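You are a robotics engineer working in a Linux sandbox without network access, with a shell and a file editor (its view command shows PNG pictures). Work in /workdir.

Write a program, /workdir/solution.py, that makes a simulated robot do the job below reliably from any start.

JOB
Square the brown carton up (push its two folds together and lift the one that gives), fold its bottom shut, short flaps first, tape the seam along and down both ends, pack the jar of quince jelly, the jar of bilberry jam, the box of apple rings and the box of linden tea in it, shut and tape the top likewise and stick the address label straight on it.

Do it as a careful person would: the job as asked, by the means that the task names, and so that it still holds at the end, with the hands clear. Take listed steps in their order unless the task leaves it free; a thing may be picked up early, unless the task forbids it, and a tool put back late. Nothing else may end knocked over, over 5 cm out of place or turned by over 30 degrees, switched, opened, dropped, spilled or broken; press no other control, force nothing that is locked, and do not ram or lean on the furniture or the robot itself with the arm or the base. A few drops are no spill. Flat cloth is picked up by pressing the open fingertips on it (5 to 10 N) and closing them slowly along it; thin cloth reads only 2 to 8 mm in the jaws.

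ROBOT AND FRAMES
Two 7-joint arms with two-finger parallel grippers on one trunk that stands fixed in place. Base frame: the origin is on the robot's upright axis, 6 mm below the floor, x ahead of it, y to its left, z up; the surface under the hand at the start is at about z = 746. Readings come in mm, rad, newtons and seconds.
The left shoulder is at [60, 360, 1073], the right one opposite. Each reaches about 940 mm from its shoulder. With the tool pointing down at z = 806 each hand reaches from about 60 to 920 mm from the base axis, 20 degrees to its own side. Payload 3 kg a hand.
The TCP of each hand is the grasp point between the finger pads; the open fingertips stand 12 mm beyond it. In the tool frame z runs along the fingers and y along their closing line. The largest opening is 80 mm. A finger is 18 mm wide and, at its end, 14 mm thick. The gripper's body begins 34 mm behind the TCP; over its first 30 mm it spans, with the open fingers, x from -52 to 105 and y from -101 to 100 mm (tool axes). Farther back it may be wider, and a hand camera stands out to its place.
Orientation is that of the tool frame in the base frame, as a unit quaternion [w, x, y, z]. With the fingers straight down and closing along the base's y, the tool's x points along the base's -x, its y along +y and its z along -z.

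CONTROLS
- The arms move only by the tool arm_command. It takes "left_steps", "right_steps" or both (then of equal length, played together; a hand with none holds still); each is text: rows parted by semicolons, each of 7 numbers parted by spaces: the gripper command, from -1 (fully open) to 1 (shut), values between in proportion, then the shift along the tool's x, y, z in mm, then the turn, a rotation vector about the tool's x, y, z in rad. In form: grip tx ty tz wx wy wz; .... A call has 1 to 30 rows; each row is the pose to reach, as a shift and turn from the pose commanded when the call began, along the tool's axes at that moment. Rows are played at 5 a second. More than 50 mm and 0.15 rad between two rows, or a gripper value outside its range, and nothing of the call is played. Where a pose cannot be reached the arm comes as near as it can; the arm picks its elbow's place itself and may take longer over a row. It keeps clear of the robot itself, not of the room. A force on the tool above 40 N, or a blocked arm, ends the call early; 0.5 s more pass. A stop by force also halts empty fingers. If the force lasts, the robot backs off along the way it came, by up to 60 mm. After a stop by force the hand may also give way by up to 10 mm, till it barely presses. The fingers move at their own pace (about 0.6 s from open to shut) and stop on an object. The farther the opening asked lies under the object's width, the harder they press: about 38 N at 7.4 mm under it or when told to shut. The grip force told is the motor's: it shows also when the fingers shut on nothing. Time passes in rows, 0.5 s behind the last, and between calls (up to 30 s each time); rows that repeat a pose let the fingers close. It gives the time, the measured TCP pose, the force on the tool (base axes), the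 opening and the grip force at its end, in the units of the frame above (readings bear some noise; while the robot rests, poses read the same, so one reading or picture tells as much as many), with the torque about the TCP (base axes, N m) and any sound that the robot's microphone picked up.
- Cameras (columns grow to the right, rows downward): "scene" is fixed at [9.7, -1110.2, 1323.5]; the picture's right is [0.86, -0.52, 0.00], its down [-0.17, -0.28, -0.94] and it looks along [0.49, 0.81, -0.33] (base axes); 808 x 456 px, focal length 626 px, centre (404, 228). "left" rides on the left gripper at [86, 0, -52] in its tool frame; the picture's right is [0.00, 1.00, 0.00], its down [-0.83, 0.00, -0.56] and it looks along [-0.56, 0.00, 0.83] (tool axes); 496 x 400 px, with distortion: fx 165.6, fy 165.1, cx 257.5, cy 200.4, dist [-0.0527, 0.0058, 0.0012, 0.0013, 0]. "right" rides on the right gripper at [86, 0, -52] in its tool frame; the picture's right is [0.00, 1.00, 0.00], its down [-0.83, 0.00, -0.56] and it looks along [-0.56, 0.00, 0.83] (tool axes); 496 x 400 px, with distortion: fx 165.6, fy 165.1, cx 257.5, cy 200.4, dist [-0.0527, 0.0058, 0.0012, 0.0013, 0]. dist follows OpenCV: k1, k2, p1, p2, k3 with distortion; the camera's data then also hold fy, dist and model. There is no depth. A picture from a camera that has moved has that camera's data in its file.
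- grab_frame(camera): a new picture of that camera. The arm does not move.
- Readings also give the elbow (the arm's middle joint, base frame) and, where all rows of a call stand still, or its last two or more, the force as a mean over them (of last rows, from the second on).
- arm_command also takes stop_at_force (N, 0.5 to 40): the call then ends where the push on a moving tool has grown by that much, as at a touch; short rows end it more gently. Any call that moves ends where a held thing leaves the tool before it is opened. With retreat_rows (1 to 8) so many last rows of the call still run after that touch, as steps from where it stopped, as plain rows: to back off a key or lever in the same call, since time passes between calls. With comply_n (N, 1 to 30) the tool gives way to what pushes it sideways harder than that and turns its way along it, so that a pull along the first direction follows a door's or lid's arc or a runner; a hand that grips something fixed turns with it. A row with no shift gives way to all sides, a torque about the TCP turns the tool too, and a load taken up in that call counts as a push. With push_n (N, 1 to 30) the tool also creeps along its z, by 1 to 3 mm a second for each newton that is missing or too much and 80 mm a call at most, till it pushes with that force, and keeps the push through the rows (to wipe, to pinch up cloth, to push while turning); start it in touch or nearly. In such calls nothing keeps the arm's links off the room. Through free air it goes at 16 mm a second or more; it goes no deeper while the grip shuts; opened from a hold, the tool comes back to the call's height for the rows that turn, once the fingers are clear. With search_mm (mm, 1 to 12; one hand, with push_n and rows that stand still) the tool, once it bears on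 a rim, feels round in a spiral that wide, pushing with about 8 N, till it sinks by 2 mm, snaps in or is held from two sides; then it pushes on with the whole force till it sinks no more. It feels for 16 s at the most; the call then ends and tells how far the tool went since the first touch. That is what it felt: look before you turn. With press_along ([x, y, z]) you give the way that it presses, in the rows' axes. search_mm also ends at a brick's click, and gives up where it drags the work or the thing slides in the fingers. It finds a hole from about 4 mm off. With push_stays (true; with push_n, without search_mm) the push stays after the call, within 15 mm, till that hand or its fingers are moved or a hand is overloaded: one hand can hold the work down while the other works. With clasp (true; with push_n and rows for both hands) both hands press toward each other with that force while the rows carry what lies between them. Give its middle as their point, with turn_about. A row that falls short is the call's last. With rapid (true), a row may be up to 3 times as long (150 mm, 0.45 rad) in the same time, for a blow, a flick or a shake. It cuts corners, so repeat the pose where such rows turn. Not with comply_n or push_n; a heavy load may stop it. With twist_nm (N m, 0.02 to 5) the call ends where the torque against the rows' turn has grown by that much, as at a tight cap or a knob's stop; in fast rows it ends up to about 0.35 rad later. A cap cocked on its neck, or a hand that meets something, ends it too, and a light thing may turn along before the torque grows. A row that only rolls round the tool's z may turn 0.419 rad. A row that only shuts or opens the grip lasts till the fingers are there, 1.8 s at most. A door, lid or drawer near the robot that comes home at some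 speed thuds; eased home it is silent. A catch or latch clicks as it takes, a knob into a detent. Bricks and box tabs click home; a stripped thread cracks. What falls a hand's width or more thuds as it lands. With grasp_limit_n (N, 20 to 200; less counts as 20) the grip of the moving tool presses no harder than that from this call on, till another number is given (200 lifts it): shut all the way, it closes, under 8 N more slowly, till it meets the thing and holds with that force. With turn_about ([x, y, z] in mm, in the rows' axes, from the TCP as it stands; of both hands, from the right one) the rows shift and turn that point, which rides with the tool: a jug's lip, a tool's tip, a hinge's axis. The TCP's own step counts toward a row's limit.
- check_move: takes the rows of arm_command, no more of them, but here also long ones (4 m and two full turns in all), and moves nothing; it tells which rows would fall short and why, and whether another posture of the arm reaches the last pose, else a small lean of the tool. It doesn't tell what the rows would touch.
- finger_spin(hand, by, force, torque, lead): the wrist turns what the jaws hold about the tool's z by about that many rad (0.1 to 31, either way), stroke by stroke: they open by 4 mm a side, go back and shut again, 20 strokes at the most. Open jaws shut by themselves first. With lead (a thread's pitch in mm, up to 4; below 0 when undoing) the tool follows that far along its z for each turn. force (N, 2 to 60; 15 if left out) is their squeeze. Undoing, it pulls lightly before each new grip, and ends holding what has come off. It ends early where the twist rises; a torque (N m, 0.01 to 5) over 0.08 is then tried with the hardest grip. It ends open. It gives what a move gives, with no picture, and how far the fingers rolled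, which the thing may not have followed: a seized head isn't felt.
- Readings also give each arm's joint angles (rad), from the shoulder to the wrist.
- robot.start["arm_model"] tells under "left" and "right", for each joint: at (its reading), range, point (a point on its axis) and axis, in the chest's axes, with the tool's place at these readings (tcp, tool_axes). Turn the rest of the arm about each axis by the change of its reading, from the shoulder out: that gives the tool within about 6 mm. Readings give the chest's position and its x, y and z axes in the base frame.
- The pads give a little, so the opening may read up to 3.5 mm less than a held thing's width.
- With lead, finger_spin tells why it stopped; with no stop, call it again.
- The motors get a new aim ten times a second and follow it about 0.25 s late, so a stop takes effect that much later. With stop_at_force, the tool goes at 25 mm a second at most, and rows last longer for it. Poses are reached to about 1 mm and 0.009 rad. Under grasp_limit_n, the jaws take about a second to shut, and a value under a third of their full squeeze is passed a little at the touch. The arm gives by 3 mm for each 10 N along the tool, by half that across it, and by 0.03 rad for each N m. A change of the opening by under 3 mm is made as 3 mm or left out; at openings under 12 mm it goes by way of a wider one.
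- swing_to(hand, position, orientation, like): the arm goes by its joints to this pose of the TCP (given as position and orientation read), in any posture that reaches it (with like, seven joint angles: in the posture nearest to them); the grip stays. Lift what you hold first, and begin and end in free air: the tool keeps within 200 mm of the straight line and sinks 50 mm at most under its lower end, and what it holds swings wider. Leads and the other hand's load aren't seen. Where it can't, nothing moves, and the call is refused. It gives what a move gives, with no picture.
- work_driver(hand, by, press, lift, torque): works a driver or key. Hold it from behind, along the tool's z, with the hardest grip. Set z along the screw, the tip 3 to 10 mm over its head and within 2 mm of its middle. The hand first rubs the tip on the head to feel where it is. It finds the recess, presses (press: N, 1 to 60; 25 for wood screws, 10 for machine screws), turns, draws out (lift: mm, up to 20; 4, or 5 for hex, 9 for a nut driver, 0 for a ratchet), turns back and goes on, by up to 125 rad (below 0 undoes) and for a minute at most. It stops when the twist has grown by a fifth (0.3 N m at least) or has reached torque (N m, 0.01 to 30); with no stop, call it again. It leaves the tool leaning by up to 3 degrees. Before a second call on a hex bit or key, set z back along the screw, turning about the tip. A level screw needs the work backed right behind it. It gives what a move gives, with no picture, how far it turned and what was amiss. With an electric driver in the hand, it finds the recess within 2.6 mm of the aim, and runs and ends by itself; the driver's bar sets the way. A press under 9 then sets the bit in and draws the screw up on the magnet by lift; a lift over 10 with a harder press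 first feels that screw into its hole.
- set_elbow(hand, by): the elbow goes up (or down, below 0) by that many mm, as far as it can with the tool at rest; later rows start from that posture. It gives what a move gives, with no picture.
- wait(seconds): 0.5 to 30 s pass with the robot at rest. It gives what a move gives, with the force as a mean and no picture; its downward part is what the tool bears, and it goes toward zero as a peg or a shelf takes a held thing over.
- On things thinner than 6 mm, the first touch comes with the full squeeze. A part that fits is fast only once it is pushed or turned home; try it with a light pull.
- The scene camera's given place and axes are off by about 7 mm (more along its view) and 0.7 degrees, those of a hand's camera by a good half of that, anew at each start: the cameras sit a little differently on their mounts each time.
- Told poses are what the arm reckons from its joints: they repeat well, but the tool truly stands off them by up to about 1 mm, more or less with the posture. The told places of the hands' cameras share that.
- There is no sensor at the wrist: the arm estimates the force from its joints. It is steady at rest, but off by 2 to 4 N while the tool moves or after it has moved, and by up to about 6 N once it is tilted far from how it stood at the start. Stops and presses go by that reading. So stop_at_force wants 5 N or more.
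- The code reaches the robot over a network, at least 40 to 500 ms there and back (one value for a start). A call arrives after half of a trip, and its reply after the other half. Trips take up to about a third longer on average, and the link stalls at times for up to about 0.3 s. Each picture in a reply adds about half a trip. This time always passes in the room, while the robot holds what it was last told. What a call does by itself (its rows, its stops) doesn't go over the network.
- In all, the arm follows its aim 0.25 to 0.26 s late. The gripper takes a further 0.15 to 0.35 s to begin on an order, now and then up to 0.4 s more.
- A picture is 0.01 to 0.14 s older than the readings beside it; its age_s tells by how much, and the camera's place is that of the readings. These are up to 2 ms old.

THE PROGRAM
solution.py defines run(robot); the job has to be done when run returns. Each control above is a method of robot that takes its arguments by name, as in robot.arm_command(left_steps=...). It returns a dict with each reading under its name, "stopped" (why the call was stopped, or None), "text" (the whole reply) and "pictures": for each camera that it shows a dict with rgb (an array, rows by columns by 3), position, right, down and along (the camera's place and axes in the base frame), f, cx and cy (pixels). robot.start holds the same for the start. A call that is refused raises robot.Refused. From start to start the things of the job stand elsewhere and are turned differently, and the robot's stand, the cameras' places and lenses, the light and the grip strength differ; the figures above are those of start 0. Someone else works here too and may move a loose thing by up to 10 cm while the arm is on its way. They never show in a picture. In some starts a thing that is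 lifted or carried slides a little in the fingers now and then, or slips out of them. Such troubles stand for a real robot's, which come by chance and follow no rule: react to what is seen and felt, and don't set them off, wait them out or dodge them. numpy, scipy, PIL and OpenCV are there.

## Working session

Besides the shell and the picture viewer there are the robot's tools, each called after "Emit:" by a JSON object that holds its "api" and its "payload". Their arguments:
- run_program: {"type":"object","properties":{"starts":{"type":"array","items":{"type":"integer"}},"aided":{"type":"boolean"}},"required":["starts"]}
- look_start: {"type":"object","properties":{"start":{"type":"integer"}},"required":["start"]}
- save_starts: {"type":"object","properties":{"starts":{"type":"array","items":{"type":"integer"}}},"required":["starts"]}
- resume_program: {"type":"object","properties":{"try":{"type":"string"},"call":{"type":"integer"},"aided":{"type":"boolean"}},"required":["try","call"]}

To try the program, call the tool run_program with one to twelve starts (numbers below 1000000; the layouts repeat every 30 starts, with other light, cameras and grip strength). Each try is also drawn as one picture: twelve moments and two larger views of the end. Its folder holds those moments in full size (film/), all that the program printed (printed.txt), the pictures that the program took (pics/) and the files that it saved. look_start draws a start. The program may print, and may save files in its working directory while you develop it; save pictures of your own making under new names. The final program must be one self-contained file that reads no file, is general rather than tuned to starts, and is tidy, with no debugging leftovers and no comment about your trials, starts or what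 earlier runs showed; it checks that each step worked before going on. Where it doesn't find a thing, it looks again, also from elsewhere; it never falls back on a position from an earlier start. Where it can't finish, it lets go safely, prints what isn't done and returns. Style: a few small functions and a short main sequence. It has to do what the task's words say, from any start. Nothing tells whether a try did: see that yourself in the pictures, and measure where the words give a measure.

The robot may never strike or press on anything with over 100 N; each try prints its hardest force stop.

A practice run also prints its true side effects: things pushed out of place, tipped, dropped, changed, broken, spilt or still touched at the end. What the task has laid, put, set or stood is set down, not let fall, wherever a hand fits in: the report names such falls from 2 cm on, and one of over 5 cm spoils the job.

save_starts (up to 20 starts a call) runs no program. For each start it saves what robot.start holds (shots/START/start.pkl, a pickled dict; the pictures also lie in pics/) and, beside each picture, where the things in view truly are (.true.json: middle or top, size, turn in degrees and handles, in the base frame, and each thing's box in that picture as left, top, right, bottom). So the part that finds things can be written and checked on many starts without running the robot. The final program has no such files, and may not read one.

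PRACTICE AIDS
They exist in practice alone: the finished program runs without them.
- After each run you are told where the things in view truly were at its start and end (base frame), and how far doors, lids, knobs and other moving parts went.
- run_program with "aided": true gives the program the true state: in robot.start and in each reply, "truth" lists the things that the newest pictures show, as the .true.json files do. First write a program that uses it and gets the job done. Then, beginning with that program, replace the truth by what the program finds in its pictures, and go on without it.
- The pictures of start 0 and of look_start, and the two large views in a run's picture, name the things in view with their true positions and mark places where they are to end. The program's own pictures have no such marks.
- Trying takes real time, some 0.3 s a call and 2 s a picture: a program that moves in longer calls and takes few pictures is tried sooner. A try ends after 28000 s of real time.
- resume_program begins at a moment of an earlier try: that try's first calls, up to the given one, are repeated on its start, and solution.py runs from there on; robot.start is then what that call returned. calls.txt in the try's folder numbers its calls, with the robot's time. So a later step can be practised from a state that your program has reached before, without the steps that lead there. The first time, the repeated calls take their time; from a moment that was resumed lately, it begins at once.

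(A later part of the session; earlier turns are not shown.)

```bash
cd /workdir; ./b.sh; cat src/f_poses.py src/h_carton.py src/i_tape.py src/j_pack.py src/k_label.py src/z_main.py
```

```text
# ------------------------------------------------------------------ hand poses at the carton
# The carton's frame stands on the table under its middle, with y along its length.

FLAT_TO_TUBE = shift(y=HALF_WIDTH)
GUN_GRIP = shift(-30, -17, 25) @ turn(Y, -15) @ DOWN
ROLLER = np.array([142.5, -51.5, 29])
LABEL_PLACE = level(40, 0, TOP_RIM + CARD, -90)


def fold_push(hand, angle, depth=0):
    """The fingertips' edge in the notch of a fold, with the short walls at an angle. The left fold stays down."""
    if hand == 'left':
        lean = np.interp(angle, (20, 50, 92), (12, 15, 38))
        height = 18 * sin(lean) + np.interp(lean, (12, 26, 38), (0, 2.5, 8.5))
        return tips((0, HALF_LENGTH + CARD * sin(angle) - depth * cos(angle), height), aim(hand, lean, 90), -9)
    radius = 2 * HALF_WIDTH - depth
    return tips((0, -HALF_LENGTH - radius * cos(angle), CARD + radius * sin(angle)), aim(hand, 6, 90), -9)


def fold_side(hand):
    """The same fingertips on the table, just outside the flat carton's fold."""
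    return shift(0, SIDE[hand] * 12, -8 * (hand == 'right')) @ fold_push(hand, 2)


def flap_tuck(angle):
    """The left fingertips on the lying carton's left bottom flap."""
    point = -46.5 - 55 * cos(angle) - CARD * sin(angle), HALF_LENGTH - 55 * sin(angle) + CARD * cos(angle), 103
    return tips(point, turn(Z, angle / 2) @ aim('left', 80, -90))


def clasp(hand, height, roll, off=0):
    """Open fingertips on an end wall, rolled about the carton's length, with the wrist raised."""
    tilt = 14 * cos(roll)
    point = 0, SIDE[hand] * (HALF_LENGTH + off + 7 * abs(sin(tilt))), 0
    return shift(z=height) @ turn(Y, roll) @ tips(point, aim(hand, 90 - tilt, -90))


def on_flap(hinge, angle, radius):
    """Distance from the carton's middle and height over the hinge of a spot on a flap's outer face."""
    return hinge - radius * sin(angle) + CARD * cos(angle), radius * cos(angle) + CARD * sin(angle)


def edge_press(hand, angle, depth):
    """Shut fingers on the free edge of the short flap on the hand's side."""
    along, height = on_flap(HALF_LENGTH - 2 * cos(angle), angle, FLAP - 2 * sin(angle))
    return tips((5, SIDE[hand] * along, height - CARD - depth), aim(hand, pitch=22), -9)


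def short_press(hand, angle):
    """The open left hand from above, or the right one from the side, on its short flap."""
    if hand == 'left':
        along, height = on_flap(HALF_LENGTH, angle, 78)
        return tips((5, along, height - CARD), aim(hand, pitch=22), -9, 42)
    along, height = on_flap(HALF_LENGTH - 5, min(angle + 5, 88), 30)
    return tips((-87, -along, height - CARD), aim(hand, 80, -90), -9)


def long_pinch(hand, angle, off=0):
    """A hand from the side round the end of a long flap: the right has the near one, the left the far one."""
    pose = shift(-HALF_WIDTH) @ turn(Y, angle) @ shift(-2, -110 - off, 72) @ aim('right', 80, -90)
    return turn(Z, 90 + 90 * SIDE[hand]) @ pose


def long_press(hand, angle, rise=0):
    """Shut fingers from above on the same long flap."""
    across, height = on_flap(HALF_WIDTH, angle, 68)
    return turn(Z, 90 + 90 * SIDE[hand]) @ tips((-across, -85, height + rise), aim('right', 15, 90), 9, -12)


def label_pinch(lean):
    """The left hand from the side round a corner of the label, in the label's frame."""
    return tips((-48, 22, 0), aim('left', lean))


def gun_at(along, height, pitch, grip=GUN_GRIP):
    """The right hand with the gun's roller over the seam (along x), the gun's nose pitched down."""
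    return shift(along, 0, height) @ turn(Y, pitch) @ turn(X, 90) @ shift(*-ROLLER) @ grip


# ------------------------------------------------------------------ erecting and shutting the carton


def slide_flat(bench):
    """Slide the flat carton to its spot under the fingertips of both hands."""
    arms, goal = bench.arms, bench.spots['squaring'] @ inv(FLAT_TO_TUBE)
    for _ in range(5):
        start = bench.locate('carton')
        if apart(start, goal, 200) < 16:
            return
        path = [pose @ inv(start) for pose in slide_path(bench, start, goal) if abs(yaw_of(inv(start) @ pose)) < 110]
        frame = level(*start[:3, 3], -yaw_of(path[-1]) / 2)
        press = both(lambda hand: tips((0, SIDE[hand] * 110, 11), aim(hand, 12, 90), 9), frame=frame)
        arms.opening = dict.fromkeys(SIDE, 0)
        bench.travel(moved(shift(z=150), press))
        if bench.in_place('carton', bench.look()):
            arms.move(moved(shift(z=12), press))
            arms.move(press, speed=20)
            press = arms.bear(SIDE, -Z, 3)
            arms.move(*(moved(change, press) for change in path), speed=90, spin=30)
            bench.at['carton'] = path[-1] @ start
        arms.move(moved(shift(z=30), arms.aimed))
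        arms.opening = dict.fromkeys(SIDE, 80)
    raise Failed('the flat carton does not slide to its place')


def square_up(bench):
    """Push the folds together, lift the right one till the walls are square, and tuck a flap in to keep them so."""
    arms = bench.arms
    slide_flat(bench)
    arms.opening = dict.fromkeys(SIDE, 50)
    tube = bench.approach('carton', lambda: both(fold_side, frame=above(bench.at['carton'], 130) @ FLAT_TO_TUBE))
    tube = tube @ FLAT_TO_TUBE
    arms.move(both(fold_side, frame=above(tube, 12)))
    arms.move(both(fold_side, frame=above(tube, -2)), speed=6)
    arms.bear(SIDE, -Z, 2.5)
    felt = {hand: above(tube, (arms.pose(hand) - tube @ fold_side(hand))[2, 3]) for hand in SIDE}

    def push(angle, depth):
        return {hand: felt[hand] @ fold_push(hand, angle, depth) for hand in SIDE}
    arms.move(push(1.2, -10), push(1.2, -3), push(1.2, 5), push(8, 6), speed=12)
    if apart(arms.pose('right'), arms.aimed['right'], 0) < 2:
        raise Failed('the fingers have missed the folds')
    arms.move(*(push(angle, np.interp(angle, (15, 45, 92), (6, 3, 4))) for angle in range(12, 93, 4)), speed=45)
    arms.bear(['right'], -Z, 4.5, slack=3)
    arms.lead('left', tube @ shift(y=15, z=3) @ fold_push('left', 92), speed=30)
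    arms.opening['left'] = 0
    arms.lead('left', tube @ shift(y=30, z=130) @ fold_push('left', 92), tube @ tips((-50, 190, 220), aim('left', 70)),
              tube @ shift(y=25, z=30) @ flap_tuck(-10))
    arms.call('set_elbow', hand='left', by=300)
    tuck = [tube @ flap_tuck(angle) for angle in range(-10, 81, 15)]
    arms.lead('left', *tuck, speed=50)
    arms.lead('left', *tuck[::-1], tube @ shift(y=40) @ flap_tuck(-10), speed=50)
    arms.lead('right', tube @ shift(y=-40, z=40) @ fold_push('right', 92), speed=30)
    arms.opening = dict.fromkeys(SIDE, 80)
    bench.shapes['carton'], bench.at['carton'] = TUBE[1], tube


def roll_over(bench, start, end, spot):
    """Clasp the carton by its end walls, roll it from one (height, roll) to another, and set it down on a spot."""
    arms = bench.arms
    arms.opening = dict.fromkeys(SIDE, 80)
    bench.locate('carton')
    carton = look_over(bench)
    bench.travel(both(clasp, *start, 25, frame=carton), 300)
    arms.move(both(clasp, *start, frame=carton), speed=25)
    arms.move(*(both(clasp, 180, start[1] + t * (end[1] - start[1]), frame=between(carton, spot, t))
                for t in np.linspace(0, 1, 13)), both(clasp, end[0] + 12, end[1], frame=spot), speed=100)
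    arms.move(both(clasp, *end, frame=spot), both(clasp, *end, 25, frame=spot), speed=25)
    arms.move(both(clasp, 200, end[1], 40, frame=spot), both(clasp, 330, end[1], 80, frame=spot))
    bench.at['carton'] = bench.spots['folding']


def look_over(bench):
    """Bring the hands over the carton from both sides, and give its pose."""
    height = size_of(bench, 'carton')[2] + 150
    return bench.approach('carton', lambda: both(lambda hand: shift(0, SIDE[hand] * 200, height) @ aim(hand, 0, 45),
                                                 frame=shift(*bench.at['carton'][:3, 3])))


def stand_up(bench):
    roll_over(bench, (105, -45), (137, 45), bench.spots['folding'] @ shift(16))
    bench.shapes['carton'] = ON_FLAPS[1]


def turn_over(bench):
    slide_shut(bench, BOTTOM_RIM, bench.spots['folding'])
    roll_over(bench, (105, -180), (85, 0), bench.spots['folding'])
    bench.shapes['carton'] = OPEN


def crease(bench, hand, height):
    """Fold a short flap down by its edge, so that it stays half shut."""
    arms = bench.arms
    rim = above(look_over(bench), height)

    def press(*places, **pace):
        arms.lead(hand, *(rim @ edge_press(hand, *place) for place in places), **pace)
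    arms.opening[hand] = 0
    bench.home(set(SIDE) - {hand}, 450)
    press((0, -50), (0, -8))
    press((0, 3), speed=20)
    press(*((angle, 3 - min(angle, 40) / 30) for angle in range(10, 91, 10)), (90, 8), speed=40)
    press(*((angle, 0) for angle in (90, 75, 60, 45, 35)), (35, -50), speed=80)
    arms.opening[hand] = 80


def fold_shut(bench, height, upright):
    """Crease the short flaps that still stand upright, hold both down, and fold the long ones over them."""
    arms = bench.arms
    bench.locate('carton')
    for hand in upright:
        crease(bench, hand, height)
        bench.locate('carton')
    rim = above(bench.at['carton'], height)
    bench.travel({'left': rim @ short_press('left', 30), 'right': rim @ shift(y=-50, z=25) @ short_press('right', 30)})
    arms.lead('right', above(rim @ short_press('right', 30), 25))
    arms.move(*(both(short_press, angle, frame=rim) for angle in (30, 45, 60, 75, 92)), speed=40)
    arms.lead('right', rim @ long_pinch('right', 0), speed=80)
    arms.grip(['right'], 0)
    arms.lead('right', *(rim @ long_pinch('right', angle) for angle in (10, 22, 34, 45)), spin=20)
    arms.lead('left', *(rim @ tips(point, aim('left', pitch=22), -9) for point in ((12, 0, 30), (20, 0, 120))), speed=80)
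    arms.lead('right', *(rim @ long_pinch('right', angle) for angle in (55, 64, 72)), spin=20)
    arms.opening['left'] = 50
    arms.lead('left', shift(y=100, z=30) @ arms.aimed['left'], above(rim @ long_pinch('left', 0, 120), 60),
              rim @ long_pinch('left', 0, 60), rim @ long_pinch('left', 0))
    arms.grip(['left'], 0)
    arms.lead('left', *(rim @ long_pinch('left', angle) for angle in range(8, 69, 12)), spin=20)
    arms.move(both(long_pinch, 55, frame=rim), both(long_pinch, 36, frame=rim), spin=30)
    arms.grip(SIDE, 30)
    arms.move(both(long_pinch, 36, 60, frame=rim))
    arms.opening = dict.fromkeys(SIDE, 80)


def slide_shut(bench, height, goal):
    """Press the long flaps down with both hands and slide the carton to a goal, unless it is there."""
    arms = bench.arms

    def over(part):
        carton = bench.at['carton']
        return both(long_press, 15, 30, frame=level(*carton[:2, 3], bench.top + height, part * yaw_of(carton)))
    for _ in range(4):
        if apart(bench.locate('carton'), goal, 300) < 20:
            return
        arms.opening = dict.fromkeys(SIDE, 0)
        bench.travel(over(.25), height + 160)
        arms.move(over(.5), over(.75), over(1))
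        if bench.in_place('carton', bench.look()):
            start, end = above(bench.at['carton'], height), above(goal, height)
            arms.move(*(both(long_press, angle, frame=start) for angle in (15, 30, 45, 55)), speed=50)
            arms.move(*(both(long_press, angle, frame=start) for angle in (70, 80, 92)), speed=25)
            press = arms.bear(SIDE, -Z, 4.5)
            arms.move(*(moved(between(start, end, t) @ inv(start), press) for t in np.linspace(.1, 1, 10)),
                      speed=100, spin=30)
            bench.at['carton'] = goal
            arms.move(*(both(long_press, angle, frame=end) for angle in (90, 70, 50, 30)), speed=80)
        arms.move(over(1), over(.75), over(.5), over(.25))
        arms.opening = dict.fromkeys(SIDE, 80)
    raise Failed('the carton does not slide to its place')


def fold_bottom(bench):
    fold_shut(bench, BOTTOM_RIM, ['right'])
    bench.shapes['carton'] = BOTTOM_UP


def fold_top(bench):
    fold_shut(bench, TOP_RIM, ['right', 'left'])
    bench.shapes['carton'] = TOP_UP


# ------------------------------------------------------------------ taping

# The roller's way: along the seam, over the top face, and the gun's pitch.
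TO_FAR_END = [(165, 80, 100), (150, -50, 100)]
ONTO_SEAM = [(132, -3, 100), (131, 5, 98), (127, 12, 95), (120, 12, 92), (116, 5, 92), (70, 5, 92)]
ALONG_SEAM = [(40, 5, 92), (0, 5, 80), (-50, 4, 60), (-110, 3, 45)]
DOWN_NEAR_END = [(-120, 4, 40), (-128, 4, 30), (-134, -2, 20), (-135, -11, 12), (-130, -12, 12), (-130, -55, 12)]
CUT = [(-132, -55, 25), (-132, -55, 45), (-136, -55, 55), (-140, -55, 65), (-160, -55, 65)]
AWAY = [(-170, 40, 65), (50, 80, 65)]


def gun_grip(bench, top):
    """See from the left hand how the gun lies in the right one. Gives the hand's pose in the gun's frame."""
    raised = above(bench.arms.aimed['right'], 200)
    bench.travel({'left': top @ shift(-30, 0, 280) @ aim('left', pitch=-40), 'right': raised})
    bench.arms.lead('right', top @ shift(y=-170) @ gun_at(130, 100, 85), top @ gun_at(*TO_FAR_END[0]))
    hand = bench.arms.pose('right')
    pose, quality = fit(GUN_ON_EDGE, bench.look(['left']), hand @ inv(GUN_GRIP) @ turn(X, 90))
    grip = turn(X, 90) @ inv(pose) @ hand
    log('CHECK gun', quality, apply(GUN_GRIP @ inv(grip), [(0, 0, 29), ROLLER]).ravel(), bench.arms.robot.fresh.get('blue tape gun') and apply(GUN_GRIP @ inv(hand), bench.arms.robot.truth['blue tape gun']['centre']), bench.arms.reply['right_finger_force'])
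    return grip if quality > .35 else GUN_GRIP


def lay_tape(bench, top):
    """The left hand holds the flaps down while the right one runs the gun up the far end, along and down the near."""
    arms = bench.arms
    grip = gun_grip(bench, top)

    def run_gun(way, **pace):
        arms.heard = ''
        arms.lead('right', *(top @ gun_at(*place, grip) for place in way), **pace)
        return arms.heard
    astride = top @ tips((-70, 0, 0), DOWN)
    arms.lead('left', above(astride, 80))
    arms.lead('left', above(astride, 25), speed=80)
    arms.lead('left', above(astride, -4), speed=25)
    arms.bear(['left'], -Z, 4.5)
    log('felt', (arms.pose('left') - astride)[2, 3])
    top = above(top, (arms.pose('left') - astride)[2, 3])
    run_gun(TO_FAR_END)
    caught = next((along for along in range(133, 116, -2) if 'rip' in run_gun([(along, -50, 100)], speed=15)), None)
    if not caught:
        raise Failed('the tape does not catch')
    run_gun([(caught, -10, 100), *ONTO_SEAM], speed=20)
    beside = top @ tips((0, 62, -9), aim('left', 40, 90), 9)
    arms.lead('left', above(astride, 40), shift(0, 150, 60) @ astride, above(beside, 30))
    arms.lead('left', beside, speed=25)
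    run_gun(ALONG_SEAM, speed=30)
    run_gun(DOWN_NEAR_END, speed=25, spin=20)
    run_gun(CUT, speed=30, spin=15)
    arms.lead('left', shift(0, 40, 40) @ beside, shift(0, 200, 120) @ beside, speed=120)
    run_gun(AWAY)


def look_at_ends(bench):
    """Views of the shut carton from beyond each of its ends."""
    frame = above(bench.at['carton'], size_of(bench, 'carton')[2] + 90)
    hand, views = 'left' if frame[1, 3] > 0 else 'right', []
    for end in (1, -1):
        bench.travel({hand: frame @ level(0, end * 150, 0, -end * 90) @ DOWN}, 200)
        views += bench.look([hand])
    bench.home([hand])
    return views


def is_taped(bench, height):
    """Whether tape shows on both sides of the seam and well down both ends."""
    for end, view in zip((1, -1), look_at_ends(bench)):
        for patch in (grid((-8, 8), end * np.arange(0, 115, 5), (0,)), grid((-8, 8), (end * 124,), range(-40, -10, 2))):
            log('CHECK tape', share([view], ('tape',), apply(above(bench.at['carton'], height + CARD), [patch])).mean())
            if share([view], ('tape',), apply(above(bench.at['carton'], height + CARD), [patch])).mean() < .8:
                return False
    return True


def tape(bench, height):
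    """Tape the flaps at a height shut."""
    slide_shut(bench, height, bench.spots['taping'])
    top = above(look_over(bench), height + CARD) @ turn(Z, -90)
    bench.home()
    carry(bench, 'tape gun', lambda held: lay_tape(bench, top), put_back=True)
    bench.locate('carton')
    if not is_taped(bench, height):
        raise Failed('the tape does not cover the seam and both ends')


def tape_bottom(bench):
    tape(bench, BOTTOM_RIM)


def tape_top(bench):
    tape(bench, TOP_RIM)


# ------------------------------------------------------------------ packing


def stow(bench, name, place):
    """Carry one of the goods into the open carton, where place(hand) gives the hand's pose but for its height."""
    arms, hand = bench.arms, bench.hand_for[name]

    def deliver(held):
        def goal():
            pose = bench.at['carton'] @ place(hand)
            lowest = apply(pose @ held, bench.shapes[name][0].corners)[:, 2].min()
            return above(pose, bench.top + CARD - lowest)
        bench.travel({hand: above(goal(), 260)})
        if not bench.unmoved('carton'):
            bench.locate('carton')
            bench.travel({hand: above(goal(), 260)})
        arms.lead(hand, above(goal(), 190), above(goal(), 130), speed=90)
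        arms.feel(hand, goal(), 20)
    carry(bench, name, deliver)
    del bench.at[name]
    arms.grip([hand], arms.gap(hand) + 16)
    arms.lead(hand, above(arms.aimed[hand], 28), speed=50)


def pack_box(bench, name):
    """Set a box down with its edge on the far short flap, and push it on to that end of the carton."""
    arms = bench.arms
    stow(bench, name, lambda hand: shift(26, -24 * SIDE[hand]) @ aim(hand, 13))
    hand = bench.hand_for[name]

    def reach(along, height, lean):
        return bench.at['carton'] @ shift(26, along * SIDE[hand], height) @ aim(hand, lean)
    clear = size_of(bench, name)[2] + 32
    arms.lead(hand, reach(17, clear, -6), speed=50, spin=20)
    arms.grip([hand], 0)
    arms.lead(hand, reach(17, 44, -6), reach(-13, 44, 0), speed=30)
    for gap in (15, 30, 45):
        arms.grip([hand], gap)
    arms.lead(hand, reach(0, 50, 0), reach(0, 220, 0), speed=90)


def pack_jar(bench, name):
    """Stand a jar between the boxes."""
    stow(bench, name, lambda hand: turn(Z, 180 * JARS.index(name)) @ shift(31) @ aim(hand, pitch=-4))
    hand = bench.hand_for[name]
    bench.arms.lead(hand, above(bench.arms.aimed[hand], 140), speed=90)


def pack(bench):
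    for name in (*BOXES[::-1], *JARS):
        if name in bench.at:
            bench.locate('carton')
            (pack_box if name in BOXES else pack_jar)(bench, name)
    bench.home()


# ------------------------------------------------------------------ labelling


def take_label(bench):
    """Pinch the end that hangs over the feeder, from the side, and peel the label off."""
    arms = bench.arms
    feeder = bench.approach('feeder', lambda: {'left': bench.at['feeder'] @ shift(-20, 0, 200) @ DOWN})
    label = above(feeder, 75.5)
    arms.opening['left'] = 40
    arms.lead('left', label @ shift(-10, 60, 110) @ label_pinch(59), label @ shift(0, 45, 6) @ label_pinch(59))
    arms.lead('left', label @ shift(0, 10, 6) @ label_pinch(59), label @ label_pinch(59), speed=30)
    arms.grip(['left'], 0)
    arms.lead('left', above(label, 45) @ label_pinch(59), label @ shift(-10, 0, 90) @ label_pinch(59), speed=30)


def lay_label(bench, place):
    """Lay the label's free edge on the carton, hold it there while the left hand lets go, and dab it down."""
    arms = bench.arms

    def dab(x, y):
        touch = place @ tips((x, y, 0), aim('right', 20, 90), 9)
        arms.lead('right', above(arms.aimed['right'], 16), above(touch, 16), speed=80)
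        arms.lead('right', above(touch, -3), speed=25)
        arms.bear(['right'], -Z, 3)
    arms.opening['right'] = 0
    pinch = place @ shift(0, -4, 18) @ label_pinch(68)
    bench.travel({'left': shift(y=50, z=40) @ pinch, 'right': place @ tips((40, -90, 40), aim('right', 20, 90))}, 230)
    arms.lead('left', above(pinch, 25), pinch, speed=30)
    dab(40, -20)
    dab(-35, -22)
    arms.grip(['left'], 8)
    arms.lead('left', shift(y=45, z=6) @ pinch, speed=20)
    arms.lead('left', shift(y=150, z=100) @ pinch)
    for spot in ((0, 0), (42, -24), (42, 26), (-42, 26)):
        dab(*spot)


def press_label(bench, label):
    """Dab the whole label down with the flat fingertips."""
    arms = bench.arms
    dabs = [label @ tips((x * (-1) ** row, y, 0), aim('right', 0, 90))
            for row, y in enumerate((-29, -10, 10, 29)) for x in (-42, -14, 14, 42)]
    arms.opening['right'] = 0
    bench.travel({'right': above(dabs[0], 15)}, 200)
    arms.lead('right', above(dabs[0], -2), speed=15)
    depth = (arms.bear(['right'], -Z, 3.5)['right'] - dabs[0])[2, 3]
    arms.lead('right', *(above(dab, depth + height) for dab in dabs for height in (11, 0, 0, 11)), speed=25)
    arms.lead('right', above(dabs[-1], 40))
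    arms.opening['right'] = 80
    bench.home()


def find_label(bench):
    """The label's pose on the carton."""
    views = look_at_ends(bench)
    bench.in_place('carton', views)
    place = bench.at['carton'] @ LABEL_PLACE
    rough, _ = next(scan(LABEL, views, place[:3, 3], (160, 160), lambda spots: norm(spots - place[:3, 3], axis=2) < 50))
    label, quality = fit(LABEL, views, level(*rough[:3, 3], wrap(yaw_of(rough), 180)))
    log('CHECK label', quality, fp(inv(place) @ label), fp(label), bench.arms.robot.fresh.get('address label'), carton_truth(bench.arms.robot.fresh))
    if quality < .5 or abs(yaw_of(inv(place) @ label)) > 8:
        raise Failed('the label does not lie straight on the carton')
    return label


def stick_label(bench):
    slide_shut(bench, TOP_RIM, bench.spots['folding'] @ turn(Z, 90))
    place = look_over(bench) @ LABEL_PLACE
    take_label(bench)
    lay_label(bench, place)
    bench.arms.opening = dict.fromkeys(SIDE, 80)
    bench.home()
    press_label(bench, find_label(bench))
    find_label(bench)


# ------------------------------------------------------------------ the job

STEPS = [survey, make_room, square_up, stand_up, fold_bottom, tape_bottom, turn_over, pack, fold_top, tape_top,
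         stick_label]


def attempt(bench, act):
    """Do a step, and try again with the hands cleared if it fails. Tells whether it is done."""
    for _ in range(3):
        try:
            act(bench)
            return True
        except Failed as failure:
            print(f'{act.__name__}: {failure}')
            log('RETRY', act.__name__, str(failure)[:150])
        for hand in SIDE:
            with suppress(Failed):
                bench.arms.let_go([hand])
        with suppress(Failed):
            bench.home()
    return False


def run(robot):
    bench = Bench(robot)
    for index, act in enumerate(STEPS):
        if not attempt(bench, act):
            print('Not done:', ', '.join(rest.__name__.replace('_', ' ') for rest in STEPS[index:]))
            return
    print('The carton is packed, taped and labelled.')
```

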